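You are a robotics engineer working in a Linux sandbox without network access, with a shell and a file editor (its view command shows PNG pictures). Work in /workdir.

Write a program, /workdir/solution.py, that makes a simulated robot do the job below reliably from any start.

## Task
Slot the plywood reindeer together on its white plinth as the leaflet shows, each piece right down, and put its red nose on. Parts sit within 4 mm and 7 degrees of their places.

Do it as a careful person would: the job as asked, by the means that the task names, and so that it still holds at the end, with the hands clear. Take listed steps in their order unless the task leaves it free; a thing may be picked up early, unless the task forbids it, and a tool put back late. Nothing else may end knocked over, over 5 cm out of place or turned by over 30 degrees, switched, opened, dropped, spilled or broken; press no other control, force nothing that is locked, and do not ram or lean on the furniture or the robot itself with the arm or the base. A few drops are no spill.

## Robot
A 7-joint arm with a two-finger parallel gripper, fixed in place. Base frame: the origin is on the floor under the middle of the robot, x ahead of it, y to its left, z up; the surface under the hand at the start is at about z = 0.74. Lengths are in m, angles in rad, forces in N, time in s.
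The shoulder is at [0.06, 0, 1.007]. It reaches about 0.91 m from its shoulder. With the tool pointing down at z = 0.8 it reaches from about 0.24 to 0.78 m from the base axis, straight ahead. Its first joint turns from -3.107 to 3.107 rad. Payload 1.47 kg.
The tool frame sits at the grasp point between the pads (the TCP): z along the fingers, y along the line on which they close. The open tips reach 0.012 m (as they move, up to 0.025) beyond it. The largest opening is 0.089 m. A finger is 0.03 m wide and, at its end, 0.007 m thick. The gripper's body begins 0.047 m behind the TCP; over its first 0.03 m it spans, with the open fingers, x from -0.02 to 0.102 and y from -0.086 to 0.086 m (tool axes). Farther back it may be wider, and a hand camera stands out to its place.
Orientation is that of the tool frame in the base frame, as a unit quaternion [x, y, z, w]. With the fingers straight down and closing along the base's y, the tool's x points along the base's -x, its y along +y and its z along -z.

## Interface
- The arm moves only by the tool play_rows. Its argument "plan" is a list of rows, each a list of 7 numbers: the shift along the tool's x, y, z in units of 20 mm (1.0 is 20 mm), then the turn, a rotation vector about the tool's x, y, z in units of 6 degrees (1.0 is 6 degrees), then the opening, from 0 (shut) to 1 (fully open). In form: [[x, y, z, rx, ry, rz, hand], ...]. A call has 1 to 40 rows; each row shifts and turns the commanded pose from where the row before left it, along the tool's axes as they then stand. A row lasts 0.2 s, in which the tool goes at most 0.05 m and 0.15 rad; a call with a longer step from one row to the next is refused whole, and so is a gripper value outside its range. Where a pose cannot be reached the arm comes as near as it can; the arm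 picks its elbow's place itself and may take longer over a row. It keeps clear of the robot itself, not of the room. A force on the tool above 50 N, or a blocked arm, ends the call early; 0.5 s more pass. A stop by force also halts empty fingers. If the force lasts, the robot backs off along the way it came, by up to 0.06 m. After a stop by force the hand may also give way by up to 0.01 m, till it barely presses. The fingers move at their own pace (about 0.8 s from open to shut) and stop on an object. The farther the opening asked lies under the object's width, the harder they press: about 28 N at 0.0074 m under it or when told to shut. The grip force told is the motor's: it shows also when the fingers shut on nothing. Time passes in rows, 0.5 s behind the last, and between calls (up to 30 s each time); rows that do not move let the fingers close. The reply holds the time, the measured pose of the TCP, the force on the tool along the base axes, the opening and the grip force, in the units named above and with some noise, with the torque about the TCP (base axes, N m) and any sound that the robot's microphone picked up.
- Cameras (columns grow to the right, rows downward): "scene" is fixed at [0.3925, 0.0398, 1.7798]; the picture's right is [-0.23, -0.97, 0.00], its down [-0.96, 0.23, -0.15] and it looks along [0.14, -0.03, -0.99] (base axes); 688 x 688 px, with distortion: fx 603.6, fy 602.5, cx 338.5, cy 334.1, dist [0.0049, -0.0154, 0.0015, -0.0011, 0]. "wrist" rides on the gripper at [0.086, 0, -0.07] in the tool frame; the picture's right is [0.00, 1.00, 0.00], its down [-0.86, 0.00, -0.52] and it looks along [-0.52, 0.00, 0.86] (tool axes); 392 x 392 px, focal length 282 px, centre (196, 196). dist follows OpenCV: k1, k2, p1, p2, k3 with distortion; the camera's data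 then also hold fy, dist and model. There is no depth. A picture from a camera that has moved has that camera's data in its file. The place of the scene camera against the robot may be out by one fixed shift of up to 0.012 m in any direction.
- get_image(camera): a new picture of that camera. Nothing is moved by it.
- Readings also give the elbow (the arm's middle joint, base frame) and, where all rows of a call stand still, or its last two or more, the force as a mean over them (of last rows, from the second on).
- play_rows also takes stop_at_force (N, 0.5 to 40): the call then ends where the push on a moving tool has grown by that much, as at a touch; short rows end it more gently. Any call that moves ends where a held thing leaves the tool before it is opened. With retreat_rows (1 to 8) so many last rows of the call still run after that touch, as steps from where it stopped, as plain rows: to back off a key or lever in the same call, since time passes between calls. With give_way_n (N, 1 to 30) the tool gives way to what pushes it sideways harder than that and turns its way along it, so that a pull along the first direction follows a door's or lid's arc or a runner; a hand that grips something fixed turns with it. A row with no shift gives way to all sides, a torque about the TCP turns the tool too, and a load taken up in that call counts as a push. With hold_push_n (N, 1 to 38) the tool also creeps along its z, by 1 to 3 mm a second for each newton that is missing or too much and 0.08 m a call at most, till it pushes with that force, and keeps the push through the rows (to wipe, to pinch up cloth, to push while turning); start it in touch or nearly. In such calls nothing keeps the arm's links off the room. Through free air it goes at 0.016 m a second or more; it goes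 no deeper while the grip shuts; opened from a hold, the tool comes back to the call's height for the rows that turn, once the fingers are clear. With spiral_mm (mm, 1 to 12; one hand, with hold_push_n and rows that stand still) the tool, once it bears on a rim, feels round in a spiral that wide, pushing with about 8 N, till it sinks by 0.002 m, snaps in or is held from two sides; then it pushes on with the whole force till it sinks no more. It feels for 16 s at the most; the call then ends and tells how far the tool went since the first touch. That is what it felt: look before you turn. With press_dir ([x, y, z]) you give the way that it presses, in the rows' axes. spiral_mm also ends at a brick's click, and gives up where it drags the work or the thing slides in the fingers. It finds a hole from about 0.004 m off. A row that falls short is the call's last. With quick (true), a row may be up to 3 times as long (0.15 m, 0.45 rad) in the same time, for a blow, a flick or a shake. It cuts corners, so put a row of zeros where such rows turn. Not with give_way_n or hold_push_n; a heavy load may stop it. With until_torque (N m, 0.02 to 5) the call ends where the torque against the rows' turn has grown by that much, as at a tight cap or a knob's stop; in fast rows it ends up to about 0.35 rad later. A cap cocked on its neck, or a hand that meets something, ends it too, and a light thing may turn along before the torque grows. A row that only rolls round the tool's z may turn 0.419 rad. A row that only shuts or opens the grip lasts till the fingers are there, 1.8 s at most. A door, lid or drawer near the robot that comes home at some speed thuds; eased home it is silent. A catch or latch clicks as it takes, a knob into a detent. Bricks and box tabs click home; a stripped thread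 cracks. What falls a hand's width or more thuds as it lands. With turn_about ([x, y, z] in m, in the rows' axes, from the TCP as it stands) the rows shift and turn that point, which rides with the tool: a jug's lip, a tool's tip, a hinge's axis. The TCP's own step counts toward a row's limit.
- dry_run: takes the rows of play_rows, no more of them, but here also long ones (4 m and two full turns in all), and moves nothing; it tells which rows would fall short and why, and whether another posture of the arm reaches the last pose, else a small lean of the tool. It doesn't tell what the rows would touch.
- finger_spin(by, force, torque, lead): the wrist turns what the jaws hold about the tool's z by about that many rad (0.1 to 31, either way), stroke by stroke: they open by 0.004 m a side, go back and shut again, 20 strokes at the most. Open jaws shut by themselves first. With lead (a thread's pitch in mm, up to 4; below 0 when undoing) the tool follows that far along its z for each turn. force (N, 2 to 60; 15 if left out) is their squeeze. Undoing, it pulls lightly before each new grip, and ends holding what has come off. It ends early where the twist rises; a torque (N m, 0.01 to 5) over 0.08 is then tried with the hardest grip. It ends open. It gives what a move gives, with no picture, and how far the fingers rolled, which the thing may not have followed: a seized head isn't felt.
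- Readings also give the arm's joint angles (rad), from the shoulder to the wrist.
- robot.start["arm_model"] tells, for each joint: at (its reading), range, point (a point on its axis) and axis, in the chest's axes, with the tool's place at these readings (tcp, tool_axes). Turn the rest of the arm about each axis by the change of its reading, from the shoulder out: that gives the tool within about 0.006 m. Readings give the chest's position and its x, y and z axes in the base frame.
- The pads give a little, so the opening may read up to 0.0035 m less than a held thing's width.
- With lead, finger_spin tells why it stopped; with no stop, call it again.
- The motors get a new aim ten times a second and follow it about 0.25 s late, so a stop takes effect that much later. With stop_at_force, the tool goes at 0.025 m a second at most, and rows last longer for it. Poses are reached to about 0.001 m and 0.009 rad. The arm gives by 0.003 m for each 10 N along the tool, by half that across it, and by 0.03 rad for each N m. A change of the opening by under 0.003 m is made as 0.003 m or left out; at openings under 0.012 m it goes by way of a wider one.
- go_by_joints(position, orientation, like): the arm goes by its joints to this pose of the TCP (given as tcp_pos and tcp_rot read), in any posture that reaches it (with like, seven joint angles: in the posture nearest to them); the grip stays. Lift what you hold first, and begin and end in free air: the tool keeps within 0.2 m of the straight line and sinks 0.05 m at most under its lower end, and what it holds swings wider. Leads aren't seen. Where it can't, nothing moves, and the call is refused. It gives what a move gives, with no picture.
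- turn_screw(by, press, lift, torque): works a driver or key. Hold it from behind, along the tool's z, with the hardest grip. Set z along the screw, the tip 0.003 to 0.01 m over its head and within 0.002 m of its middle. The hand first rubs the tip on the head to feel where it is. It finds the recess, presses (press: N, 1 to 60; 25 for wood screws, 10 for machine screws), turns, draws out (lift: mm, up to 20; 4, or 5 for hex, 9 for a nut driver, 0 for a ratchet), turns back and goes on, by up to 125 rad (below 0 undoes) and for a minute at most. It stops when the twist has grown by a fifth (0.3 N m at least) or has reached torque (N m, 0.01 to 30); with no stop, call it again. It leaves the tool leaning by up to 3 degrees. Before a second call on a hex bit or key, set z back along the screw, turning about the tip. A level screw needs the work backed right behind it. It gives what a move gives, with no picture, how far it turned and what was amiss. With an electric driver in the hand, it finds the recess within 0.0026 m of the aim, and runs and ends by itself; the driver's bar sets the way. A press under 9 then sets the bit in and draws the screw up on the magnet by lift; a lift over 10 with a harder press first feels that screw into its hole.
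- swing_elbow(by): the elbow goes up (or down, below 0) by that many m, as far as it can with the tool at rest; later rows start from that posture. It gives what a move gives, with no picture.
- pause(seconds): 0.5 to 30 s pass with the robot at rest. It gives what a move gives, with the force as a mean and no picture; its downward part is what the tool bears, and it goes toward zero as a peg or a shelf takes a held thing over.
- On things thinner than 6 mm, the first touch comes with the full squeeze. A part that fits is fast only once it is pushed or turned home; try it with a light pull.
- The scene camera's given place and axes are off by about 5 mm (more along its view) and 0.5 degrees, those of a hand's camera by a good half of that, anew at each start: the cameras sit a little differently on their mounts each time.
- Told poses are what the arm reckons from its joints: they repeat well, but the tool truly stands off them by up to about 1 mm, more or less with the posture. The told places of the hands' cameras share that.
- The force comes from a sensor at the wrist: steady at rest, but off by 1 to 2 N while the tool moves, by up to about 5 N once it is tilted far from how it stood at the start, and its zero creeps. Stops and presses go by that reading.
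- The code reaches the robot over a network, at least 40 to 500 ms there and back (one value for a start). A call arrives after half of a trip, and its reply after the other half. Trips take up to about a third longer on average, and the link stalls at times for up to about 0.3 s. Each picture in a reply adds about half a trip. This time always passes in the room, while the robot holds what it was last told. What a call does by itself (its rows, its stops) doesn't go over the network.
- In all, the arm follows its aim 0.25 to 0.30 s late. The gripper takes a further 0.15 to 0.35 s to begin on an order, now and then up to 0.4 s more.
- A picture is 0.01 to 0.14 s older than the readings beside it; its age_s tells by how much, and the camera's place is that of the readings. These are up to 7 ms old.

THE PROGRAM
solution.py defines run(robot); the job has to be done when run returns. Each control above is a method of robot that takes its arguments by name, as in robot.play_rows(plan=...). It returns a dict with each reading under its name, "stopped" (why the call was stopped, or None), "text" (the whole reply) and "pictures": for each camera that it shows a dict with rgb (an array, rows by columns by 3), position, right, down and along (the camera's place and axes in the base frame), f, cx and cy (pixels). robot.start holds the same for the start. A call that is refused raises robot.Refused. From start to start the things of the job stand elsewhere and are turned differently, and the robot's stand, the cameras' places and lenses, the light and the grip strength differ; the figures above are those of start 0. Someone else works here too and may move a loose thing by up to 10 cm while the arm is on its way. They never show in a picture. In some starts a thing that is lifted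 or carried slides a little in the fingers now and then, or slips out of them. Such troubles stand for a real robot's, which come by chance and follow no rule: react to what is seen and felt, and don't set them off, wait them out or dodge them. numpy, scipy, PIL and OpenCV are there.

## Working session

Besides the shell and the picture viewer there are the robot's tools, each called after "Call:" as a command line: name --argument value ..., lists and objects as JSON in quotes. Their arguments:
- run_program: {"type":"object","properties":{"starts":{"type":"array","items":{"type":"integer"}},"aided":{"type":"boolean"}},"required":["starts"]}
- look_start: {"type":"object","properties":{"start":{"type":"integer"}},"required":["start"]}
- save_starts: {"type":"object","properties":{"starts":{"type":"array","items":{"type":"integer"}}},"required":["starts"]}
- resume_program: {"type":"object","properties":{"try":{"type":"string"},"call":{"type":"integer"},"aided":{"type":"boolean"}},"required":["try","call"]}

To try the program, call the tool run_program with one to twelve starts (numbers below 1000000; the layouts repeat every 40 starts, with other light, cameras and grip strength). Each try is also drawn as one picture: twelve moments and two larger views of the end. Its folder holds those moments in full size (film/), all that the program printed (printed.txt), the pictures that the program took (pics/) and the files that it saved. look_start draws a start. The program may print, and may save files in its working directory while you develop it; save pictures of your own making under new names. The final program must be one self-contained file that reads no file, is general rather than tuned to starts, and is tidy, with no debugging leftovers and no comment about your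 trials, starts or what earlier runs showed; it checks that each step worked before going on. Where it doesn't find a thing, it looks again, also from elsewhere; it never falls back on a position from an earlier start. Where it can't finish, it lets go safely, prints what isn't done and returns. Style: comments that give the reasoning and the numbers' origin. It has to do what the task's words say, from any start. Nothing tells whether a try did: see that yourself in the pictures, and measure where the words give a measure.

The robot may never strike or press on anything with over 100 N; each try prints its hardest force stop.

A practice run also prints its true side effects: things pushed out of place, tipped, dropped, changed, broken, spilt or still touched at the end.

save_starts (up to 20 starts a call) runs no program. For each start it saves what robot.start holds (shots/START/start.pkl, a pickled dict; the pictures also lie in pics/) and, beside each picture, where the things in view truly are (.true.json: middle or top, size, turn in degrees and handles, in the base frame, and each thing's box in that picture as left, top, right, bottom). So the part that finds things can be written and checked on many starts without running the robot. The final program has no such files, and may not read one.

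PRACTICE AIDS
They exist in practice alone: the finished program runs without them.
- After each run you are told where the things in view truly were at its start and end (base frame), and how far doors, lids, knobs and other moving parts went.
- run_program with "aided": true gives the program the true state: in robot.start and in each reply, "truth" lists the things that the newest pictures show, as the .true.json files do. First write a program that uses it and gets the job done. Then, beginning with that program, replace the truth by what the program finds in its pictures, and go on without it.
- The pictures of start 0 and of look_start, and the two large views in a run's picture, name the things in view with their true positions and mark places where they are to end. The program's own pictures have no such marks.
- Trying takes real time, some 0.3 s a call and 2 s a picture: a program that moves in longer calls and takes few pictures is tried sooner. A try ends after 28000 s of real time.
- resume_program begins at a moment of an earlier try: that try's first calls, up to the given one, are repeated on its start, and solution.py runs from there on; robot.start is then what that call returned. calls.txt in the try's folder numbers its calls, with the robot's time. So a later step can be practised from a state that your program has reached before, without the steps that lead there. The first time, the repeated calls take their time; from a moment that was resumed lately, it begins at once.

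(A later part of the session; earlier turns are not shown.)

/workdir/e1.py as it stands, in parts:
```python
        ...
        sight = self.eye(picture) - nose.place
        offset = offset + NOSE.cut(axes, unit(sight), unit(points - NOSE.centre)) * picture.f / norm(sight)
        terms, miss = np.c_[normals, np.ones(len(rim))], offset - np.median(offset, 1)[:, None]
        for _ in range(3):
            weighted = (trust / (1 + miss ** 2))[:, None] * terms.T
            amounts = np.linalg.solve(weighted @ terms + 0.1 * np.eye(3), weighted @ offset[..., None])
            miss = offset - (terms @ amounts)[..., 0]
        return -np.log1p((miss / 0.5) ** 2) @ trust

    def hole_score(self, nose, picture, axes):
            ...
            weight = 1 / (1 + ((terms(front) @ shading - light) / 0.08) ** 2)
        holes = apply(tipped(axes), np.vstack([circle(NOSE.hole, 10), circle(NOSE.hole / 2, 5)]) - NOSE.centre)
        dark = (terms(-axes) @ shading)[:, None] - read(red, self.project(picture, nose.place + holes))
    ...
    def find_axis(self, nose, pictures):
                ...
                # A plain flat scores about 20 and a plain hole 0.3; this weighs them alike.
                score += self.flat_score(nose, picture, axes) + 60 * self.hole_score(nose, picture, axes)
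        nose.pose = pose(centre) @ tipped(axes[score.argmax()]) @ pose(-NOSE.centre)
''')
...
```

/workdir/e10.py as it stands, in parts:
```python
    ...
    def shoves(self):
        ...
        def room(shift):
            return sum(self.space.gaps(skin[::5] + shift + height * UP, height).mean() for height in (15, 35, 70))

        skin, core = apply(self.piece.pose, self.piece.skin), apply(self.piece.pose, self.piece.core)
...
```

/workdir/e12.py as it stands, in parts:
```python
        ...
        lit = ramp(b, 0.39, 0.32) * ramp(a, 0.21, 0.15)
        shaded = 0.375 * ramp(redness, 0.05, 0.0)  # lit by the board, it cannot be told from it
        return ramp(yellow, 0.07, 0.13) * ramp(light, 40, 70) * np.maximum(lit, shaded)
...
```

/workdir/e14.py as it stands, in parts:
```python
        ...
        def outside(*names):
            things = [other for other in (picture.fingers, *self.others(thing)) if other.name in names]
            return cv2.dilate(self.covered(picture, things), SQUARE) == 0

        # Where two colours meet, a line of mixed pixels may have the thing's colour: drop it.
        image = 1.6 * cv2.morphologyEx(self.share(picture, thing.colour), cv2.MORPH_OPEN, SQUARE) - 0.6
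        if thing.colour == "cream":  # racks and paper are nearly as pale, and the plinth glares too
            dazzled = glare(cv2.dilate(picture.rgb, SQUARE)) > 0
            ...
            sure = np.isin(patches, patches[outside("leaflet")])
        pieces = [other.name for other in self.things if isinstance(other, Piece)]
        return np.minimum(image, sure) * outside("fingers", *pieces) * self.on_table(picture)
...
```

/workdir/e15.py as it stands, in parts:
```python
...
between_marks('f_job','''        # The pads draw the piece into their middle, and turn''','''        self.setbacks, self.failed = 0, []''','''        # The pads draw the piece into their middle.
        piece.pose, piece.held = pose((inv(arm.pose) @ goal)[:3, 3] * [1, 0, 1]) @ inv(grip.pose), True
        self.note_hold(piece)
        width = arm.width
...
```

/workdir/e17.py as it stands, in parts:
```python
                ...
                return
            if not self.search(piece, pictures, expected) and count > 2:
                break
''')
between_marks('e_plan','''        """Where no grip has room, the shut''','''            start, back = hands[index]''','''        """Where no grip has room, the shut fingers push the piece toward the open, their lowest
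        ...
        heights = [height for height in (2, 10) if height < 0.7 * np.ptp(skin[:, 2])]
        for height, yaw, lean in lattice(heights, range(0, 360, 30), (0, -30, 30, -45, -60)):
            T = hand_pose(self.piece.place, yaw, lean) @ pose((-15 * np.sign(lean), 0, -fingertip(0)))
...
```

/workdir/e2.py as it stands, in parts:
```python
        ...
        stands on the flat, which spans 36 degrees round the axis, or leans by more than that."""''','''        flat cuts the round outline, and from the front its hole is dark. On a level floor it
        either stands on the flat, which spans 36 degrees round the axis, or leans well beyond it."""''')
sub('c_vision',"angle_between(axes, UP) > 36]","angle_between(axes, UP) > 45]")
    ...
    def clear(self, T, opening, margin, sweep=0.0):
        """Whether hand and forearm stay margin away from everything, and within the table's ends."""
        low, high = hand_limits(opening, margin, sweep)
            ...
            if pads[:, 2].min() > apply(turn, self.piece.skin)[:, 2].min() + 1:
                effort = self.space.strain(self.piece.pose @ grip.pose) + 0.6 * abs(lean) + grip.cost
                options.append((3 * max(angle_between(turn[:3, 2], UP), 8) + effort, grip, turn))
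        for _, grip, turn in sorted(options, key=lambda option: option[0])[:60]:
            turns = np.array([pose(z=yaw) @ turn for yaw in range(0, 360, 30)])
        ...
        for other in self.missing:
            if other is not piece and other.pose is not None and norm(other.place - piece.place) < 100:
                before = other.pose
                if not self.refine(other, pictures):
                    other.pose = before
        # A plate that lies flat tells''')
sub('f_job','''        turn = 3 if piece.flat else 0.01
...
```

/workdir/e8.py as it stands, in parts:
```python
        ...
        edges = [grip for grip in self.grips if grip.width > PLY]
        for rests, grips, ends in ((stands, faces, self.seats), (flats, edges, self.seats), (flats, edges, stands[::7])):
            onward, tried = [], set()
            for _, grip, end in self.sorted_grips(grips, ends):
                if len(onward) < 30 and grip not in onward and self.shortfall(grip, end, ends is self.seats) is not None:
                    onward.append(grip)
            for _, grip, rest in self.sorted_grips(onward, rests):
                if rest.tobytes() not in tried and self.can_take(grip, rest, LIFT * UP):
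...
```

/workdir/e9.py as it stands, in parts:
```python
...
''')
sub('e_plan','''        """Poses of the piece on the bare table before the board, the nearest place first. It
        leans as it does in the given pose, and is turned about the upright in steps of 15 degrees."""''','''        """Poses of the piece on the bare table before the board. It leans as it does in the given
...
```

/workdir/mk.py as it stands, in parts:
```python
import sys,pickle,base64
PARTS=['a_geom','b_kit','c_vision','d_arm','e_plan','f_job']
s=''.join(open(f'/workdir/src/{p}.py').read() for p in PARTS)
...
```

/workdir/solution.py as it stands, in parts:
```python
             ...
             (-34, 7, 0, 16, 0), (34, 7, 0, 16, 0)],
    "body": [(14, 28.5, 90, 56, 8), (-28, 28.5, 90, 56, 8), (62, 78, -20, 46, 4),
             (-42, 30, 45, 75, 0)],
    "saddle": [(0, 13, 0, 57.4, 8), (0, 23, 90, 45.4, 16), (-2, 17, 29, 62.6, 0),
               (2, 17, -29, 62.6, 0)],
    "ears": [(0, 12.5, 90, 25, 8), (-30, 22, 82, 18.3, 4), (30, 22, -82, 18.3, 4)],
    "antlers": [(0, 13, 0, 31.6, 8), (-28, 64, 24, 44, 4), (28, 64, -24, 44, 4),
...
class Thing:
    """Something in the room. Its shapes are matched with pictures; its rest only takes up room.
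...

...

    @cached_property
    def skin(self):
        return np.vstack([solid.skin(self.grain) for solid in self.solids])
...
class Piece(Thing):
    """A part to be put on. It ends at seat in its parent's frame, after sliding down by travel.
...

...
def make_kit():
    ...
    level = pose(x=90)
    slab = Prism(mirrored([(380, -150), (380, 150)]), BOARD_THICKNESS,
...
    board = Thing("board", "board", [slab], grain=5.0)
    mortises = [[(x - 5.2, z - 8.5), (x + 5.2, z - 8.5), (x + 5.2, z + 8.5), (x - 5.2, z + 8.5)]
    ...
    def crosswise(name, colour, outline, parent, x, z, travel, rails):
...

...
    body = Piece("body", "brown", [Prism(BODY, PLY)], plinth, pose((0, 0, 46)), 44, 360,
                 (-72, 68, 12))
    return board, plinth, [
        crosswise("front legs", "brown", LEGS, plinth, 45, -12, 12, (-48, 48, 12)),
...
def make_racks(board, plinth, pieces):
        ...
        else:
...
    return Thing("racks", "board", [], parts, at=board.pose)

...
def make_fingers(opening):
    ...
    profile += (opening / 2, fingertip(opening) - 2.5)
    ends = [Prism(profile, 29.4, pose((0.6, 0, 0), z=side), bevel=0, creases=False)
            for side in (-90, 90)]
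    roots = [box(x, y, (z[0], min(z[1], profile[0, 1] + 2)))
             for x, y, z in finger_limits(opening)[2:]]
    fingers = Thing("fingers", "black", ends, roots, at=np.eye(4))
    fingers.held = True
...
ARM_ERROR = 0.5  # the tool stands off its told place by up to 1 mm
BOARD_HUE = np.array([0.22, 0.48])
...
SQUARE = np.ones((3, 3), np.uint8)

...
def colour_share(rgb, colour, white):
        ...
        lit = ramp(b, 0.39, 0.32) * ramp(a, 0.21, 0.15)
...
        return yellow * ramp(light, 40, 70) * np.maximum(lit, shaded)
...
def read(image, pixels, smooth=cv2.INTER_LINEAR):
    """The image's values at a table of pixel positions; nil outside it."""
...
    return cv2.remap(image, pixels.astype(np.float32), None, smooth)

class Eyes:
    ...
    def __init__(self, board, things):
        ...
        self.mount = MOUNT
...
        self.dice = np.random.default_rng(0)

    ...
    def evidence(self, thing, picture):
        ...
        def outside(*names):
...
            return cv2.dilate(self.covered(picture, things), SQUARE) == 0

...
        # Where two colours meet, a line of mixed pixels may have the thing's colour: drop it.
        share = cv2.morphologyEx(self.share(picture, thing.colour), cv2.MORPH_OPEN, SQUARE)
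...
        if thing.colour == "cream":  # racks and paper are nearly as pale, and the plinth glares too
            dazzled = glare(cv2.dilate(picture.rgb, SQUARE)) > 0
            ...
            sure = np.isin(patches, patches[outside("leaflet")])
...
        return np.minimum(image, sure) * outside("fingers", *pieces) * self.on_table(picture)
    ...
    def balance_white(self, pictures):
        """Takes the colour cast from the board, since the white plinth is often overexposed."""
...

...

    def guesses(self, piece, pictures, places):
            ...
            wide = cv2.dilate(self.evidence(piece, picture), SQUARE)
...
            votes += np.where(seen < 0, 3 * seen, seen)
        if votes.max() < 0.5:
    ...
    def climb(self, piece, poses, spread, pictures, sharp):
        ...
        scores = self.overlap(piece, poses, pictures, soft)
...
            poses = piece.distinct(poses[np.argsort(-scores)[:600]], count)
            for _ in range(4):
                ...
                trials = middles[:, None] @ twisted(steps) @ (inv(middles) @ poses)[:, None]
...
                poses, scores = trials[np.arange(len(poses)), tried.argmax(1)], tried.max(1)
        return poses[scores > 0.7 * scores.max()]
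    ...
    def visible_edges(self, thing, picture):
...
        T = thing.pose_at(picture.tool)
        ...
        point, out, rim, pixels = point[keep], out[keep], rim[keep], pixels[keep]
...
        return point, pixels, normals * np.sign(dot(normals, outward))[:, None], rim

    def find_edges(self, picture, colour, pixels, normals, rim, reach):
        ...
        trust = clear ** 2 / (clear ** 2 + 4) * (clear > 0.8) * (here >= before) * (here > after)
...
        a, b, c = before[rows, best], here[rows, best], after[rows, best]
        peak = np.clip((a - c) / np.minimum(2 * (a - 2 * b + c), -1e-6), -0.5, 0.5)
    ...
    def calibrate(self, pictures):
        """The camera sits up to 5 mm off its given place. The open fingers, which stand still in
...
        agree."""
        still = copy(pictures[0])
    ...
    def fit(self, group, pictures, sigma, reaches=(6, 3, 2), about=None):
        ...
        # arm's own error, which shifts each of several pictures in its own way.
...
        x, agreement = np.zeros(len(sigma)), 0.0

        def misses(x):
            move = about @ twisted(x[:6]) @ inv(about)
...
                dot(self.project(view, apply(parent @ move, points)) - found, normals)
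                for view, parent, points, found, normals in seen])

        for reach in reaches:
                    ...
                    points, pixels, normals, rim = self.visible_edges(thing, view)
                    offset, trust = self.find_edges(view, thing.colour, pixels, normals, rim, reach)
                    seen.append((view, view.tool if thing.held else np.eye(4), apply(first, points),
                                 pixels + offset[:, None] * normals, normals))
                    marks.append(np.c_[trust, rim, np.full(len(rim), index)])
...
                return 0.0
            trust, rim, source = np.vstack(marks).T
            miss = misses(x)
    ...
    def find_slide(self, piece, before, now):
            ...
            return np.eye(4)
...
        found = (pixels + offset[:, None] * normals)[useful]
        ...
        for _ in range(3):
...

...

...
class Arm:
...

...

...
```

```bash
cd /workdir && cat > e18.py <<'EOF'
from ed import *
s=open('src/a_geom.py').read()
open('src/a_geom.py','w').write('''"""Slots the plywood reindeer together on its plinth and puts its nose on.

The outlines of all parts are known, so everything is found by matching them with pictures from the
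wrist camera: by colour to find a part, then by its edges to measure it to half a millimetre. The
scene camera is too coarse for that, and the arm is mostly in its way.

Piece by piece, in the leaflet's order: look at it from close by; plan a grip and a way that have
room among the things that were seen; lift it; look how it sits in the fingers; lower it into its
slot with a light touch; let go; and look whether it is right down. Whatever goes wrong is a
Setback, after which everything is looked at anew. So a piece that has slipped out is taken up from
wherever it lies, by way of the bare table if it has to be turned first.
"""

'''+s)

k='b_kit'
sub(k,'''    "body": [(14, 28.5, 90, 56, 8), (-28, 28.5, 90, 56, 8), (62, 78, -20, 46, 4), (-42, 30, 45, 75, 0)],
    "saddle": [(0, 13, 0, 57.4, 8), (0, 23, 90, 45.4, 16), (-2, 17, 29, 62.6, 0), (2, 17, -29, 62.6, 0)],
''','''    "body": [(14, 28.5, 90, 56, 8), (-28, 28.5, 90, 56, 8), (62, 78, -20, 46, 4),
             (-42, 30, 45, 75, 0)],
    "saddle": [(0, 13, 0, 57.4, 8), (0, 23, 90, 45.4, 16), (-2, 17, 29, 62.6, 0),
               (2, 17, -29, 62.6, 0)],
''')
sub(k,'''    slab = Prism(mirrored([(380, -150), (380, 150)]), BOARD_THICKNESS, raised(level, -4.5), creases=False)
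''','''    slab = Prism(mirrored([(380, -150), (380, 150)]), BOARD_THICKNESS,
                 raised(level, -BOARD_THICKNESS / 2), creases=False)
''')
sub(k,'''        return Piece(name, colour, [Prism(outline, PLY)], parent, pose((x, 0, z), z=90), travel, 180, rails)

    body = Piece("body", "brown", [Prism(BODY, PLY)], plinth, pose((0, 0, 46)), 44, 360, (-72, 68, 12))
''','''        seat = pose((x, 0, z), z=90)
        return Piece(name, colour, [Prism(outline, PLY)], parent, seat, travel, 180, rails)

    # A piece is seated when the floors of the two slots meet; its travel is their joint depth.
    body = Piece("body", "brown", [Prism(BODY, PLY)], plinth, pose((0, 0, 46)), 44, 360,
                 (-72, 68, 12))
''')
sub(k,'''    Turned about its upright by any multiple of symmetry (degrees) it is the same."""''',
'''    Turned about its upright by any multiple of symmetry (degrees) it is the same. rails: where
    those that hold it up on the board begin and end, and their height."""''')
sub(k,'''            parts += [box((-12, 12), (-12, 12), (0, 8), floor), box((-2, 2), (-2, 2), (8, 18), floor)]
''','''            parts.append(box((-12, 12), (-12, 12), (0, 8), floor))
            parts.append(box((-2, 2), (-2, 2), (8, 18), floor))
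''')
sub(k,'''    ends = [Prism(profile, 29.4, pose((0.6, 0, 0), z=side), bevel=0, creases=False) for side in (-90, 90)]
    roots = [box(x, y, (z[0], min(z[1], profile[0, 1] + 2))) for x, y, z in finger_limits(opening)[2:]]
''','''    ends = [Prism(profile, 29.4, pose((0.6, 0, 0), z=side), bevel=0, creases=False)
            for side in (-90, 90)]
    roots = [box(x, y, (z[0], min(z[1], profile[0, 1] + 2)))
             for x, y, z in finger_limits(opening)[2:]]
''')
sub(k,'''    """Something in the room. Its shapes are matched with pictures; its rest only takes up room."""''',
'''    """Something in the room. Its shapes are matched with pictures; its rest only takes up room.
    Its skin is a cloud of points on all of these, grain apart."""''')

k='c_vision'
sub(k,'''    """The image's values at a table of pixel positions; nil outside it."""
''','''    """The image's values at a table of pixel positions; nil outside it."""
    if not pixels.size:
        return np.zeros(pixels.shape[:2] + image.shape[2:])
''')
sub(k,'''BOARD_HUE = np.array([0.22, 0.48])
''','''BOARD_HUE = np.array([0.22, 0.48])
NEUTRAL = 0.375  # a share of a colour that speaks neither for it nor against it
''')
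sub(k,'''        shaded = 0.375 * ramp(redness, 0.05, 0.0)  # lit by the board, it cannot be told from it''',
'''        shaded = NEUTRAL * ramp(redness, 0.05, 0.0)  # lit by the board, it cannot be told from it''')
sub(k,'''        self.white = np.array([0.03, 0.09])  # the hue of white in middling light, till it is measured
''','''        self.white = np.array([0.03, 0.09])  # its hue in middling light, till it is measured
''')
sub(k,'''            things = [other for other in (picture.fingers, *self.others(thing)) if other.name in names]
            return cv2.dilate(self.covered(picture, things), SQUARE) == 0

        # Where two colours meet, a line of mixed pixels may have the thing's colour: drop it.
        image = 1.6 * cv2.morphologyEx(self.share(picture, thing.colour), cv2.MORPH_OPEN, SQUARE) - 0.6
''','''            things = [other for other in others if other.name in names]
            return cv2.dilate(self.covered(picture, things), SQUARE) == 0

        others = [picture.fingers, *self.others(thing)]
        # Where two colours meet, a line of mixed pixels may have the thing's colour: drop it.
        share = cv2.morphologyEx(self.share(picture, thing.colour), cv2.MORPH_OPEN, SQUARE)
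        image = (share - NEUTRAL) / (1 - NEUTRAL)
''')
sub(k,'''        pieces = [other.name for other in self.things if isinstance(other, Piece)]''',
'''        pieces = [other.name for other in others if isinstance(other, Piece)]''')
sub(k,'''        pixels = [picture.rgb[self.covered(picture, [self.board]) * self.share(picture, "board") > 0.5]
                  for picture in pictures]
        self.white = np.median(hues(np.vstack(pixels)), 0) - BOARD_HUE
''','''        def bare_board(picture):
            return self.covered(picture, [self.board]) * self.share(picture, "board") > 0.5

        pixels = np.vstack([picture.rgb[bare_board(picture)] for picture in pictures])
        self.white = np.median(hues(pixels), 0) - BOARD_HUE
''')
sub(k,'''            seen = np.concatenate([read(wide, self.project(picture, part[None]))[0]
                                   for part in np.array_split(places, len(places) // 30000 + 1)])
''','''            parts = np.array_split(places, len(places) // 30000 + 1)  # remap takes 32767 at most
            seen = np.concatenate([read(wide, self.project(picture, p[None]))[0] for p in parts])
''')
sub(k,'''        for scale, count, images in ((1, 24, soft), (0.5, 12, soft), (0.25, 6, sharp), (0.12, 3, sharp)):
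''','''        rounds = (1, 24, soft), (0.5, 12, soft), (0.25, 6, sharp), (0.12, 3, sharp)
        for scale, count, images in rounds:
''')
sub(k,'''                tried = self.overlap(piece, trials.reshape(-1, 4, 4), pictures, images).reshape(-1, 40)
''','''                tried = self.overlap(piece, np.vstack(trials), pictures, images).reshape(-1, 40)
''')
sub(k,'''        """Edge points (the thing's frame), their pixels, outward normals there, silhouette flags."""''',
'''        """Edge points in the thing's frame, their pixels, the outward normals there, and which of
        them lie on the silhouette."""''')
sub(k,'''        along = np.cross(out, sight[keep])
        normals = unit(self.project(picture, apply(T, point + 0.1 * along)) - pixels)[:, ::-1] * [1, -1]
        outward = self.project(picture, apply(T, point + 0.1 * out)) - pixels
''','''        along, outward = (self.project(picture, apply(T, point + 0.1 * way)) - pixels
                          for way in (np.cross(out, sight[keep]), out))
        normals = unit(along)[:, ::-1] * [1, -1]
''')
sub(k,'''        trust *= np.where(rim[:, None], (0.15 + 0.85 * inner) * (1 - 0.6 * outer), 0.4 * inner * outer)
        rows, best = np.arange(len(pixels)), (trust * here ** 0.5 * np.exp(-(s / reach) ** 2)).argmax(1)
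''','''        # A silhouette has the colour inside only; a crease, which is less sharp, on both sides.
        silhouette, crease = (0.15 + 0.85 * inner) * (1 - 0.6 * outer), 0.4 * inner * outer
        trust *= np.where(rim[:, None], silhouette, crease)
        rows = np.arange(len(pixels))
        best = (trust * here ** 0.5 * np.exp(-(s / reach) ** 2)).argmax(1)
''')
sub(k,'''        all pictures, seem to be off by as much the other way. Gives the share of edges that agree."""''',
'''        all pictures, seem to be off by as much the other way. Gives the share of their edges that
        agree."""''')
sub(k,'''        sigma = np.r_[sigma, 0.5, np.full(3 * len(pictures), ARM_ERROR if len(pictures) > 1 else 1e-3)]
''','''        arm_error = ARM_ERROR if len(pictures) > 1 else 1e-3
        sigma = np.r_[sigma, 0.5, np.full(3 * len(pictures), arm_error)]
''')
sub(k,'''            return np.concatenate([dot(self.project(view, apply(parent @ move, points)) - found, normals)
                                   for view, parent, points, found, normals in seen]) + x[6] * rim
''','''            return x[6] * rim + np.concatenate([
                dot(self.project(view, apply(parent @ move, points)) - found, normals)
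                for view, parent, points, found, normals in seen])
''')
sub(k,'''                    if len(points):
                        offset, trust = self.find_edges(view, thing.colour, pixels, normals, rim, reach)
                        seen.append((view, view.tool if thing.held else np.eye(4), apply(first, points),
                                     pixels + offset[:, None] * normals, normals))
                        marks.append(np.c_[trust, rim, np.full(len(rim), index)])
            if not seen:
                return 0.0
''','''                    offset, trust = self.find_edges(view, thing.colour, pixels, normals, rim, reach)
                    seen.append((view, view.tool if thing.held else np.eye(4), apply(first, points),
                                 pixels + offset[:, None] * normals, normals))
                    marks.append(np.c_[trust, rim, np.full(len(rim), index)])
            if not any(map(len, marks)):
                return 0.0
''')
between_marks(k,'''        points, found = apply(piece.pose, points[useful]), (pixels''','''        plain = read(before.steps''','''        points = apply(piece.pose, points[useful])
        found = (pixels + offset[:, None] * normals)[useful]
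        # It is gravity that moves the piece, with the hand as it stood then, now, or in between.
        # After 45 mm even the deepest grip would have lost it.
        turns = spaced(-20, 20, 1) * piece.flat
        fall, blend, turn = lattice(spaced(0, 45, 0.5), (0, 0.5, 1), turns).T
        up = np.outer(blend, now.tool[2, :3]) + np.outer(1 - blend, before.tool[2, :3])
        down, pads = unit(-up * [1, 0, 1]), pose((0, 0, fingertip(PLY) - 10))
        moves = pads @ twisted(np.c_[fall[:, None] * down, np.outer(turn, [0, 1, 0])]) @ inv(pads)
        # A move has to explain the picture clearly better than rest does; all the more so if it
        # is a turn for which the piece's weight has no lever.
        lever = np.cross(piece.place - pads[:3, 3], down)[:, 1] * np.sign(turn)
        doubt = (0.08 * (fall + abs(turn) > 0) + 0.004 * fall
                 + np.where(lever > 6, 0.01, 0.05) * abs(turn))
        flow = (self.project(now, apply(now.tool @ moves, points))
                - self.project(now, apply(now.tool, points)))
''')
sub(k,'''        offset = offset + NOSE.cut(axes, unit(sight), unit(points - NOSE.centre)) * picture.f / norm(sight)
''','''        cut = NOSE.cut(axes, unit(sight), unit(points - NOSE.centre))
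        offset = offset + cut * picture.f / norm(sight)
''')
sub(k,'''            amounts = np.linalg.solve(weighted @ terms + 0.1 * np.eye(3), weighted @ offset[..., None])
            miss = offset - (terms @ amounts)[..., 0]
''','''            normal = weighted @ terms + 0.1 * np.eye(3)
            miss = offset - (terms @ np.linalg.solve(normal, weighted @ offset[..., None]))[..., 0]
''')
between_marks(k,'''        holes = apply(tipped(axes), np.vstack''','''    def find_axis''','''        hole = np.vstack([circle(NOSE.hole, 10), circle(NOSE.hole / 2, 5)]) - NOSE.centre
        seen = read(red, self.project(picture, nose.place + apply(tipped(axes), hole)))
        dark = np.clip((terms(-axes) @ shading)[:, None] - seen, -0.1, 0.6).mean(1)
        return (dark - 0.2) * np.maximum(-axes @ sight - 0.1, 0) * in_sight(-axes)

''')
sub(k,'''        either stands on the flat, which spans 36 degrees round the axis, or leans well beyond it."""''',
'''        either stands on the flat, which spans 36 degrees round the axis, or leans well beyond."""''')
sub(k,'''                score += self.flat_score(nose, picture, axes) + 60 * self.hole_score(nose, picture, axes)
''','''                score += self.flat_score(nose, picture, axes)
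                score += 60 * self.hole_score(nose, picture, axes)
''')

k='d_arm'
sub(k,'''        self.shoulder = 1000 * np.add(robot.start["chest position"], robot.start["arm_model"]["point"][1])
''','''        second_joint = robot.start["arm_model"]["point"][1]
        self.shoulder = 1000 * np.add(robot.start["chest position"], second_joint)
''')
sub(k,'''        self.play(self.rows([self.pose] * 3), hold_push_n=6, spiral_mm=4, press_dir=(-self.pose[2, :3]).tolist())
''','''        down = (-self.pose[2, :3]).tolist()
        self.play(self.rows([self.pose] * 3), hold_push_n=6, spiral_mm=4, press_dir=down)
''')
sub(k,'''        steps = twist_of(inv(poses[:-1]) @ poses[1:]) / [20, 20, 20, 6, 6, 6]
''','''        steps = twist_of(inv(poses[:-1]) @ poses[1:]) / [20, 20, 20, 6, 6, 6]  # the rows' units
''')
sub(k,'''    """Poses from a (left out) to b, at most step mm and 7 degrees apart. The hand never spins
    through 'camera toward the robot', where the last joint has its ends."""''',
'''    """Poses from a (left out) to b, at most step mm and 7 degrees apart (a row may turn 8.6). The
    hand never spins through 'camera toward the robot', where the last joint has its ends."""''')
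sub(k,'''        """Goes along the path and comes to rest. With touch (N) it goes slowly and stops at that
        force; gives whether it did."""''','''        """Goes along the path and comes to rest; two more rows make up for the arm's lag. With
        touch (N) it goes slowly and stops at that force; gives whether it did."""''')
sub(k,'''    def grip(self, opening):
''','''    def grip(self, opening):
        """A single row that does not move the arm lasts till the fingers are there."""
''')
EOF
python3 e18.py && cat > e19.py <<'EOF'
from ed import *
k='e_plan'
sub(k,'''    """Lower and upper corners of the hand's boxes, grown by margin and drawn out backward by sweep."""''',
'''    """Lower and upper corners of the hand's boxes, grown by margin and backward by sweep."""''')
sub(k,'''GAP = 9.0  # how much wider than a piece the fingers open
STANDOFF = 40.0  # the straight way to and from a grip
''','''GAP = 9.0  # how much wider than a piece the fingers open; more would not fit beside its neighbours
STANDOFF = 40.0  # the straight way to and from a grip, about the length of the pads
''')
between_marks(k,'''        pinches = [(pinch(width, lean, PLY / 2 - short)''','''    return grips


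def ball_grips''','''        pinches = [(pinch(width, lean, PLY / 2 - short), 40 + 10 * rank + 8 * short)
                   for lean in LEANS for short in (1.5, 3)]
        for face, flip, shift in lattice((-90, 90), (0, 180), spaced(-play, play, 4)):
            frame = pose((x, 0, z), y=-direction, x=face, z=90 + flip) @ pose((shift, 0, 0))
            grips += [Grip(frame @ T, width, cost + 2 * abs(shift), (x, z, direction))
                      for T, cost in pinches]
''')
sub(k,'''            cost = 1.5 * abs(x) + 6 * (7 - depth) + 200 * on_flat
            grips.append(Grip(frame @ pose((x, 0, depth - fingertip(width))), width, cost, (yaw % 180,)))
''','''            T = frame @ pose((x, 0, depth - fingertip(width)))
            cost = 1.5 * abs(x) + 6 * (7 - depth) + 200 * on_flat
            grips.append(Grip(T, width, cost, (yaw % 180,)))
''')
sub(k,'''    grips = []
    for hold, (yaw, lean) in product(piece.patches[0][::3], lattice(np.arange(0, 360, 20), (0, -25, 25))):
''','''    grips, attitudes = [], lattice(np.arange(0, 360, 20), (0, -25, 25))
    for hold, (yaw, lean) in product(piece.patches[0][::3], attitudes):
''')
sub(k,'''        y = y[(abs(x) < 16) & (z < fingertip(PLY))]
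''','''        y = y[(abs(x) < 16) & (z < fingertip(PLY))]  # what lies between the pads
''')
sub(k,'''            grips.append(Grip(T @ pose((0, (y.min() + y.max()) / 2, 0)), np.ptp(y), cost, tuple(hold)))
''','''            centred = T @ pose((0, (y.min() + y.max()) / 2, 0))
            grips.append(Grip(centred, np.ptp(y), cost, tuple(hold)))
''')
sub(k,'''            heights = np.where((abs(local[:, :2]) < slab.shapes[0].high).all(1), local[:, 2], heights)
''','''            over = (abs(local[:, :2]) < slab.shapes[0].high).all(1)
            heights = np.where(over, local[:, 2], heights)
''')
sub(k,'''            forearm = np.cos(angle + 0.2225) * line - np.sin(angle + 0.2225) * above
''','''            slope = angle + np.radians(12.75)
            forearm = np.cos(slope) * line - np.sin(slope) * above
''')
sub(k,'''        roll = angle_between(across(z, forearm), -across(line + above, forearm))
        return elbow + self.shoulder, wrist + self.shoulder, 649 - span[..., 0], angle_between(forearm, z), roll
''','''        reach, bend = 298 + 351 - span[..., 0], angle_between(forearm, z)
        roll = angle_between(across(z, forearm), -across(line + above, forearm))
        return elbow + self.shoulder, wrist + self.shoulder, reach, bend, roll
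''')
between_marks(k,'''        # For each measure: where it begins to matter''','''    def clear(self''','''        awkward, total = 60 if self.at_need else np.inf, 0.05 * abs(spin)
        # For each measure: where it begins to matter, its limit, and the cost there and beyond.
        for value, easy, limit, cost, beyond in ((reach, 32, 6, 45, np.inf),
                                                 (reach, 440, 510, 45, np.inf),
                                                 (bend, 35, 15, 50, awkward),
                                                 (roll, 75, 120, 45, awkward),
                                                 (abs(spin), 120, 160, 40, np.inf),
                                                 (norm(swing, axis=-1), 0, 95, 57, np.inf)):
            share = ramp(value, easy, limit)
            total = total + np.where(share < 1, share * cost, beyond)
        return total

''')
sub(k,'''        """Whether hand and forearm stay margin away from everything, and within the table's ends."""''',
'''        """Whether hand and forearm stay margin away from everything, and over this table."""''')
sub(k,'''            if back > STANDOFF and (self.clear(T, opening, 8) or not self.clear(farther, opening, 0)):
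                break
            if self.posture(farther)[2] < 3:
                break
''','''            enough = self.clear(T, opening, 8) or not self.clear(farther, opening, 0)
            if (enough and back > STANDOFF) or self.posture(farther)[2] < 3:
                break
''')
sub(k,'''            path = between(a, b, 12)  # tried in a scattered order, which finds a hindrance sooner
            return all(passable(path[i]) for i in np.argsort(np.arange(len(path)) % 5, kind="stable"))
''','''            path = between(a, b, 12)  # tried in a scattered order, which finds a hindrance sooner
            return all(passable(T) for first in range(5) for T in path[first::5])
''')
sub(k,'''            corners = (self.within_reach(pose(slant * (height - end[2, 3])) @ end) for slant in slants)
''','''            shifts = slants * (height - end[2, 3])
            corners = (self.within_reach(pose(shift) @ end) for shift in shifts)
''')
between_marks(k,'''        """Shifts along way, 5 mm apart''','''    @cached_property
    def lift''','''        """Shifts along way, 5 mm apart, as far as the piece goes without running into anything.
        One that is stuck in a slot seems a little sunk in already; that may not get worse."""
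        def sunk(shift):
            return (self.space.gaps(core + shift, 2) < 2).sum()

        core = apply(self.piece.pose, self.piece.core)
        limit, shifts = 1.5 * sunk(0) + 1, np.outer(range(5, most + 1, 5), way)
        return [shifts[0], *takewhile(lambda shift: sunk(shift) <= limit, shifts[1:])]

''')
sub(k,'''            options += [(self.space.gap(skin + shift, 6), -abs(norm(shift) - LIFT), shift) for shift in self.slides(way, 75)]
''','''            options += [(self.space.gap(skin + shift, 6), -abs(norm(shift) - LIFT), shift)
                        for shift in self.slides(way, 75)]
''')
between_marks(k,'''        """(cost, grip, places) for all picks''','''    def fits_hand''','''        """(cost, grip, places) for each pick of one pose from each stack of places, the cheapest
        first. Each 20 mm that the piece has to go count as a degree of lean."""
        if not grips:
            return
        poses, costs = np.array([g.pose for g in grips]), np.array([g.cost for g in grips], float)
        for stack in places:
            strains = self.space.strain((stack[None] @ poses[:, None]).reshape(-1, 4, 4))
            strains = strains.reshape(len(grips), *[1] * (costs.ndim - 1), -1)
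            far = norm(apply(stack, self.piece.middle) - self.piece.place, axis=1)
            costs = costs[..., None] + strains + far / 20
        for flat in np.argsort(costs, None)[:np.isfinite(costs).sum()]:
            index, *picks = np.unravel_index(flat, costs.shape)
            if self.fits_hand(grips[index]):
                picked = (stack[pick] for stack, pick in zip(places, picks))
                yield costs.flat[flat], grips[index], *picked

''')
sub(k,'''        """Whether the hand has room to come in, close, and lift the piece from place."""''',
'''        """Whether the hand has room to come in, close, and lift the piece from place. The margins
        are as small as the error of a close look, and the hand goes in with a light touch."""''')
sub(k,'''                               and clear(T, grip.width, 0.6) and clear(T, grip.width + GAP, 0.6, STANDOFF)
''','''                               and clear(T, grip.width, 0.6)
                               and clear(T, grip.width + GAP, 0.6, STANDOFF)
''')
between_marks(k,'''        """Poses of the piece on the bare table before''','''    def transfers(self)''','''        """Poses of the piece on the bare table, 85 mm before the board. It leans as it does in the
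        given pose, and is turned about the upright in steps of 15 degrees."""
        spots = lattice((-300, -150, 0, 150, 300), [-235], [-BOARD_THICKNESS])
        turns = twisted([(*spot, 0, 0, yaw) for spot in apply(self.space.board.pose, spots)
                         for yaw in range(0, 360, 15)])
        foot = apply(attitude, self.piece.middle)
        foot[2] = apply(attitude, self.piece.skin)[:, 2].min()
        return turns @ pose(-foot) @ attitude

''')
sub(k,'''    def transfers(self):
''','''    def transfers(self):
        """To its seat if that can be done; else into a better attitude; else just into the open."""
''')
sub(k,'''        if takes:
            yield from self.ways_to_lay_out(takes[:300]) if self.piece.flat else self.ways_to_right(takes)
''','''        if takes and self.piece.flat:
            yield from self.ways_to_lay_out(takes[:300])
        elif takes:
            yield from self.ways_to_right(takes)
''')
sub(k,'''        """Each millimetre that the piece is left to slide by itself counts as 2 degrees of lean."""''',
'''        """Each millimetre that the piece is left to slide by itself counts 1.2 degrees of lean."""''')
sub(k,'''            short = self.shortfall(grip, seat, True) if self.can_take(grip, place, self.lift) else None
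''','''            takeable = self.can_take(grip, place, self.lift)
            short = self.shortfall(grip, seat, True) if takeable else None
''')
sub(k,'''        for rests, grips, ends in ((stands, faces, self.seats), (flats, edges, self.seats), (flats, edges, stands[::7])):
            onward, tried = [], set()
            for _, grip, end in self.sorted_grips(grips, ends):
                if len(onward) < 30 and grip not in onward and self.shortfall(grip, end, ends is self.seats) is not None:
                    onward.append(grip)
''','''        for rests, grips, ends in ((stands, faces, self.seats), (flats, edges, self.seats),
                                   (flats, edges, stands[::7])):
            onward, tried = [], set()  # the best grips for going on, and the rests that suit them
            for _, grip, end in self.sorted_grips(grips, ends):
                if (len(onward) < 30 and grip not in onward
                        and self.shortfall(grip, end, ends is self.seats) is not None):
                    onward.append(grip)
''')
sub(k,'''                effort = self.space.strain(self.piece.pose @ grip.pose) + 0.6 * abs(lean) + grip.cost
                options.append((3 * max(angle_between(turn[:3, 2], UP), 8) + effort, grip, turn))
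''','''                effort = self.space.strain(self.piece.pose @ grip.pose) + 0.6 * abs(lean)
                tilt = max(angle_between(turn[:3, 2], UP), 8)
                options.append((3 * tilt + effort + grip.cost, grip, turn))
''')
sub(k,'''    def ways_to_rest(self, grips, rests):
''','''    def ways_to_rest(self, grips, rests):
        """Those rests where the hand has room and the piece is 10 mm clear of other things."""
''')
sub(k,'''            if short is not None and self.space.gap(apply(raised(rest, 12), self.piece.skin), 10) == 10:
''','''            skin = apply(raised(rest, 12), self.piece.skin)
            if short is not None and self.space.gap(skin, 10) == 10:
''')
sub(k,'''            return sum(self.space.gaps(skin[::5] + shift + height * UP, height).mean() for height in (15, 35, 70))
''','''            return sum(self.space.gaps(skin[::5] + shift + height * UP, height).mean()
                       for height in (15, 35, 70))
''')
between_marks(k,'''        for height, yaw, lean in lattice(heights''',None,'''        attitudes = lattice(heights, range(0, 360, 30), (0, -30, 30, -45, -60))
        for height, yaw, lean in attitudes:
            corner = np.array([15 * np.sign(lean), 0, fingertip(0)])
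            T = hand_pose(self.piece.place, yaw, lean) @ pose(-corner)
            hands.append(raised(T, skin[:, 2].min() + height - self.piece.place[2]))
        costs = self.space.strain(np.array(hands)) + 20 * attitudes[:, 0]
        for shift, index in product(self.shoves(), np.argsort(costs)[:np.isfinite(costs).sum()]):
            start, back = hands[index], pose(-3 * unit(shift))
            while any_inside(apply(inv(start), skin), *hand_limits(0, 2, STANDOFF)):
                start = back @ start
            end = pose(shift) @ inv(back) @ start
            path = start, end, *between(start, end, 8)
            if all(self.space.clear(T, 0, 0.8, STANDOFF) for T in path):
                yield start, end
''')

k='f_job'
sub(k,'''SURE = 0.55  # the share of edges that agree is 0.7 to 0.95 for a right pose, under 0.45 for a wrong one
''','''PARKED = hand_pose((430, 0, HIGH + 40), 180)  # a hand's breadth and more from the antlers
SURE = 0.55  # of a thing's edges, 0.7 to 0.95 agree with a right pose and under 0.45 with a wrong
''')
sub(k,'''        """Pictures from count places that show much of the thing and lie well apart."""''',
'''        """Pictures from count places that show much of the thing and lie well apart. From 125 mm
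        before the thing, a pixel spans half a millimetre and the fingers stay clear of it."""''')
between_marks(k,'''        views = np.array([view_pose(thing.place, distance + farther''','''        worth = np.sqrt(shown''','''        places = lattice((distance, distance + 70), np.arange(0, 360, 30), pitches)
        views = np.array([view_pose(thing.place, *place) for place in places])
        strains = space.strain(views)
        usable = [i for i in np.flatnonzero(strains < np.inf)
                  if all(space.clear(views[i], opening, 20) for opening in (OPEN, 0))]
        views, eyes = views[usable], apply(views[usable], self.eyes.mount[:3, 3])
        others, outside = self.eyes.others(thing), points + 1.5 * unit(areas)
        shown = np.array([np.maximum(dot(areas, unit(eye - points)), 0)
                          @ ~self.eyes.hidden(view, outside, others) / norm(eye - thing.place)
                          for view, eye in zip(views, eyes)])
''')
sub(k,'''            worth = worth * ramp(angle_between(eyes - thing.place, eyes[best] - thing.place), 10, 60)
''','''            apart = angle_between(eyes - thing.place, eyes[best] - thing.place)
            worth = worth * ramp(apart, 10, 60)
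''')
between_marks(k,'''        """Searches the pictures for the piece: at its seat''','''        if around is not None:''','''        """Searches the pictures for the piece: at its seat, and all over the table or round about
        a point. The places tried are 7 mm apart, so that no 9 mm ply falls between them."""
        space, before = self.space(piece), piece.pose
        heights = space.table + np.arange(5, 250, 7)
        places = lattice(np.arange(200, 950, 7), np.arange(-750, 750, 7), heights)
        x, y, _ = apply(inv(self.board.pose), places).T
        keep = (abs(x) < TABLE_END) & ((y < 165) | (abs(x) > 310))  # not in the leaflet
        # Only the reindeer stands higher than the tallest piece.
        over_plinth = norm((places - self.plinth.place)[:, :2], axis=1) < 150
        keep &= (places[:, 2] < space.table + 130) | over_plinth
''')
sub(k,'''        lots = self.eyes.guesses(piece, pictures, places[keep])
''','''        lots = self.eyes.guesses(piece, pictures, places[keep])
''')
sub(k,'''            before = piece.pose
            there = before is not None and self.eyes.fit([piece], pictures, [1.5, 1.5, 1.5, 1, 1, 1], (3, 2)) > GONE
            piece.pose = before
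''','''            before = piece.pose
            there = before is not None and self.fit(piece, pictures, 1.5, 1, (3, 2)) > GONE
            piece.pose = before
''')
between_marks(k,'''    def measure_reindeer(self, pictures):''','''    def measure(self, piece''','''    def fit(self, piece, pictures, shift, turn, reaches=(4, 2)):
        """Fits a piece whose pose is known to about shift and turn. Gives the share of its edges
        that agree. The nose's outline does not tell how it is turned."""
        sigma = np.r_[np.broadcast_to(shift, 3), np.full(3, turn if piece.flat else 0.01)]
        return self.eyes.fit([piece], pictures, sigma, reaches, pose(piece.place))

    def refine(self, piece, pictures):
        return self.fit(piece, pictures, 3, 3, (8, 4, 2)) > SURE

    def measure_reindeer(self, pictures):
        """Fits what is built so far, as one; then the body alone, which has play on the legs."""
        fit, built = self.eyes.fit, [self.plinth, *self.seated]
        agreement = fit(built, pictures, [1, 1, 0.7, 0.1, 0.1, 0.3], (4, 2))
        if self.body in self.seated:
            play = [0.7, 0.5, 0.3, 0.5, 0.2, 0.5]
            agreement = min(agreement, fit([self.body], pictures, play, (3, 2)))
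        self.board.pose[2, 3] = self.plinth.pose[2, 3] - PLINTH_HEIGHT
        return agreement

''')
sub(k,'''        self.eyes = Eyes(self.board, [self.plinth, *self.pieces])
''','''        self.body, self.nose = self.pieces[2], self.pieces[-1]
        self.eyes = Eyes(self.board, [self.plinth, *self.pieces])
''')
sub(k,'''        nose = self.pieces[-1]
        self.nose_stand = None if nose.pose is None else nose.place
''','''        self.nose_stand = None if self.nose.pose is None else self.nose.place
''')
sub(k,'''            if other is not piece and other.pose is not None and norm(other.place - piece.place) < 100:
                before = other.pose
                if not self.refine(other, pictures):
                    other.pose = before
''','''            before = other.pose
            near = before is not None and norm(other.place - piece.place) < 100
            if near and other is not piece and not self.refine(other, pictures):
                other.pose = before
''')
sub(k,'''            if not self.search(piece, pictures, expected) and count > 2:
                break
''','''            if not (pictures and self.search(piece, pictures, expected)) and count > 2:
                break
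''')
sub(k,'''        """Right down (1.5 mm), and within well under the 4 mm and 7 degrees that the task allows."""''',
'''        """Right down (1.5 mm), and well within the 4 mm and 7 degrees that the task allows."""''')
between_marks(k,'''            grip, start = transfer.grip, piece.pose @ transfer.grip.pose''','''        return None

    @staticmethod''','''            grip, opening = transfer.grip, transfer.grip.width + GAP
            start, end = piece.pose @ grip.pose, transfer.target @ grip.pose
            there = space.route(self.arm.pose, space.gate(start, opening), opening)
            onward = there and planner.space.route(
                pose(planner.lift) @ start, raised(end, self.hover(piece, transfer)),
                grip.width, apply(inv(grip.pose), piece.skin))
            if onward and self.arm.can_follow([*there, start, *onward, raised(end, transfer.short)]):
                return transfer
'''.replace('''if onward and self.arm.can_follow([*there, start, *onward, raised(end, transfer.short)]):''','''last = raised(end, transfer.short)
            if onward and self.arm.can_follow([*there, start, start, *onward, last]):'''))
sub(k,'''        turn = 0.5 if piece.flat else 0.01
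        if self.eyes.fit([piece], [arm.picture()], [0.7, 0.7, 0.4, turn, turn, turn], (4, 2), pose(piece.place)) < GONE:
''','''        if self.fit(piece, [arm.picture()], [0.7, 0.7, 0.4], 0.5) < GONE:
''')
sub(k,'''        play = 2 if grip.width == PLY else 6
''','''        play = 2 if grip.width == PLY else 6  # the pads give up to 3.5 mm on edges and on the ball
''')
sub(k,'''        piece.pose, piece.held = pose((inv(arm.pose) @ goal)[:3, 3] * [1, 0, 1]) @ inv(grip.pose), True
''','''        off = (inv(arm.pose) @ goal)[:3, 3] * [1, 0, 1]
        piece.pose, piece.held = pose(off) @ inv(grip.pose), True
''')
sub(k,'''        touched = self.lower(goal, raised(transfer.target @ transfer.grip.pose, transfer.short - 0.5))
''','''        lowest = raised(transfer.target @ transfer.grip.pose, transfer.short - 0.5)
        touched = self.lower(goal, lowest)
''')
sub(k,'''        grip = Grip(inv(piece.pose), self.arm.width)
        for transfer in islice(Planner(piece, self.space(piece)).ways_to_set_down([grip], HOME @ piece.pose), 8):
''','''        grip, planner = Grip(inv(piece.pose), self.arm.width), Planner(piece, self.space(piece))
        for transfer in islice(planner.ways_to_set_down([grip], HOME @ piece.pose), 8):
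''')
sub(k,'''        if not piece.flat and (self.nose_stand is None or norm(piece.place - self.nose_stand) > 6):
            self.eyes.find_axis(piece, self.look_at(piece, 2) + self.look_at(piece, 4, pitches=(55, 68)))
''','''        if not piece.flat and (self.nose_stand is None or norm(piece.place - self.nose_stand) > 6):
            # Off its stand the nose may lie anyhow, and its flat shows best from low down.
            pictures = self.look_at(piece, 2) + self.look_at(piece, 4, pitches=(55, 68))
            self.eyes.find_axis(piece, pictures)
''')
between_marks(k,'''        """Looks at the whole reindeer once more''','''                self.seated.remove(piece)''','''        """Looks at the whole reindeer once more, since a piece may have moved an earlier one."""
        pictures = self.look_at(self.body, 3)
        self.measure_reindeer(pictures)
        for piece in self.pieces:
            if self.fit(piece, pictures, 1, 1) < GONE or not self.is_seated(piece):
''')
sub(k,'''        with suppress(Setback):
            self.go_home()


def run''','''        with suppress(Setback):
            self.rise()
            self.arm.unfold(PARKED)


def run''')
EOF
python3 e19.py && python3 mk.py && awk 'length($0)>100{print NR": "$0}' solution.py; python3 teq.py > eq_after.txt; diff eq_before.txt eq_after.txt | cut -c1-600; wc -l solution.py
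```

```text
2092 solution.py
```

```bash
cd /workdir && python3 mk.py && wc -l solution.py && python3 -c "import ast,sys; ast.parse(open('solution.py').read()); print('ok')" && sed -n 1,120p solution.py
```

```text
2092 solution.py
ok
"""Slots the plywood reindeer together on its plinth and puts its nose on.

The outlines of all parts are known, so everything is found by matching them with pictures from the
wrist camera: by colour to find a part, then by its edges to measure it to half a millimetre. The
scene camera is too coarse for that, and the arm is mostly in its way.

Piece by piece, in the leaflet's order: look at it from close by; plan a grip and a way that have
room among the things that were seen; lift it; look how it sits in the fingers; lower it into its
slot with a light touch; let go; and look whether it is right down. Whatever goes wrong is a
Setback, after which everything is looked at anew. So a piece that has slipped out is taken up from
wherever it lies, by way of the bare table if it has to be turned first.
"""

from contextlib import suppress
from copy import copy
from dataclasses import dataclass
from functools import cache, cached_property
from itertools import islice, product, takewhile

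import cv2
import numpy as np
from scipy.spatial import cKDTree
from scipy.spatial.transform import Rotation

# --------------------------------------------------------------------------------------------------
# Poses: 4 x 4 matrices (or stacks of them), in millimetres and degrees
# --------------------------------------------------------------------------------------------------

inv = np.linalg.inv
norm = np.linalg.norm
UP = np.array([0.0, 0.0, 1.0])


def pose(place=(0, 0, 0), **turns):
    """A pose at place, turned about its own axes in the order given: pose(p, z=90, y=10)."""
    T = np.eye(4)
    T[:3, 3] = place
    for axis, angle in turns.items():
        T[:3, :3] = T[:3, :3] @ Rotation.from_euler(axis, angle, degrees=True).as_matrix()
    return T


def twisted(twist):
    """The pose for six numbers, a shift and a rotation vector; or a stack of poses for rows."""
    twist = np.array(twist, float)
    rows = twist.reshape(-1, 6)
    T = np.tile(np.eye(4), (len(rows), 1, 1))
    T[:, :3, 3] = rows[:, :3]
    T[:, :3, :3] = Rotation.from_rotvec(rows[:, 3:], degrees=True).as_matrix()
    return T.reshape(*twist.shape[:-1], 4, 4)


def twist_of(T):
    turn = Rotation.from_matrix(T[..., :3, :3]).as_rotvec(degrees=True)
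    return np.concatenate([T[..., :3, 3], turn], -1)


def raised(T, height):
    return pose(height * UP) @ T


def apply(T, points):
    """Points carried by a pose; for a stack of poses, one set of points for each."""
    points = np.asarray(points, float)
    shift = T[..., :3, 3] if points.ndim == 1 else T[..., None, :3, 3]
    return points @ np.swapaxes(T[..., :3, :3], -1, -2) + shift


def unit(v):
    return v / (norm(v, axis=-1, keepdims=True) + 1e-12)


def dot(a, b):
    return (a * b).sum(-1)


def angle_between(a, b):
    return np.degrees(np.arccos(np.clip(dot(unit(a), unit(b)), -1, 1)))


def turn_between(a, b):
    """The rotation vector of the shortest turn from direction a to direction b."""
    return unit(np.cross(a, b)) * angle_between(a, b)[..., None]


def tipped(axis):
    """The shortest turn that takes z to the axis, as a pose (or a stack, for several axes)."""
    turn = turn_between(UP, axis + [1e-6, 0, 0])
    return twisted(np.concatenate([0 * turn, turn], -1))


def heading(direction):
    return np.degrees(np.arctan2(direction[..., 1], direction[..., 0]))


def wrap(angle):
    return (angle + 180) % 360 - 180


def ramp(value, low, high):
    """0 at low, 1 at high, straight in between."""
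    return np.clip((value - low) / (high - low), 0, 1)


def spaced(low, high, step):
    """From low to high, both included, in equal steps no longer than step."""
    return np.linspace(low, high, int(np.ceil(abs(high - low) / step)) + 1)


def lattice(*axes):
    return np.stack(np.meshgrid(*axes, indexing="ij"), -1).reshape(-1, len(axes))


def circle(radius, count):
    turn = np.linspace(0, 2 * np.pi, count, endpoint=False)
    return radius * np.c_[np.cos(turn), np.sin(turn), 0 * turn]


def all_round(count):
    """Directions spread evenly over the sphere, on a spiral that turns by the golden angle."""
```

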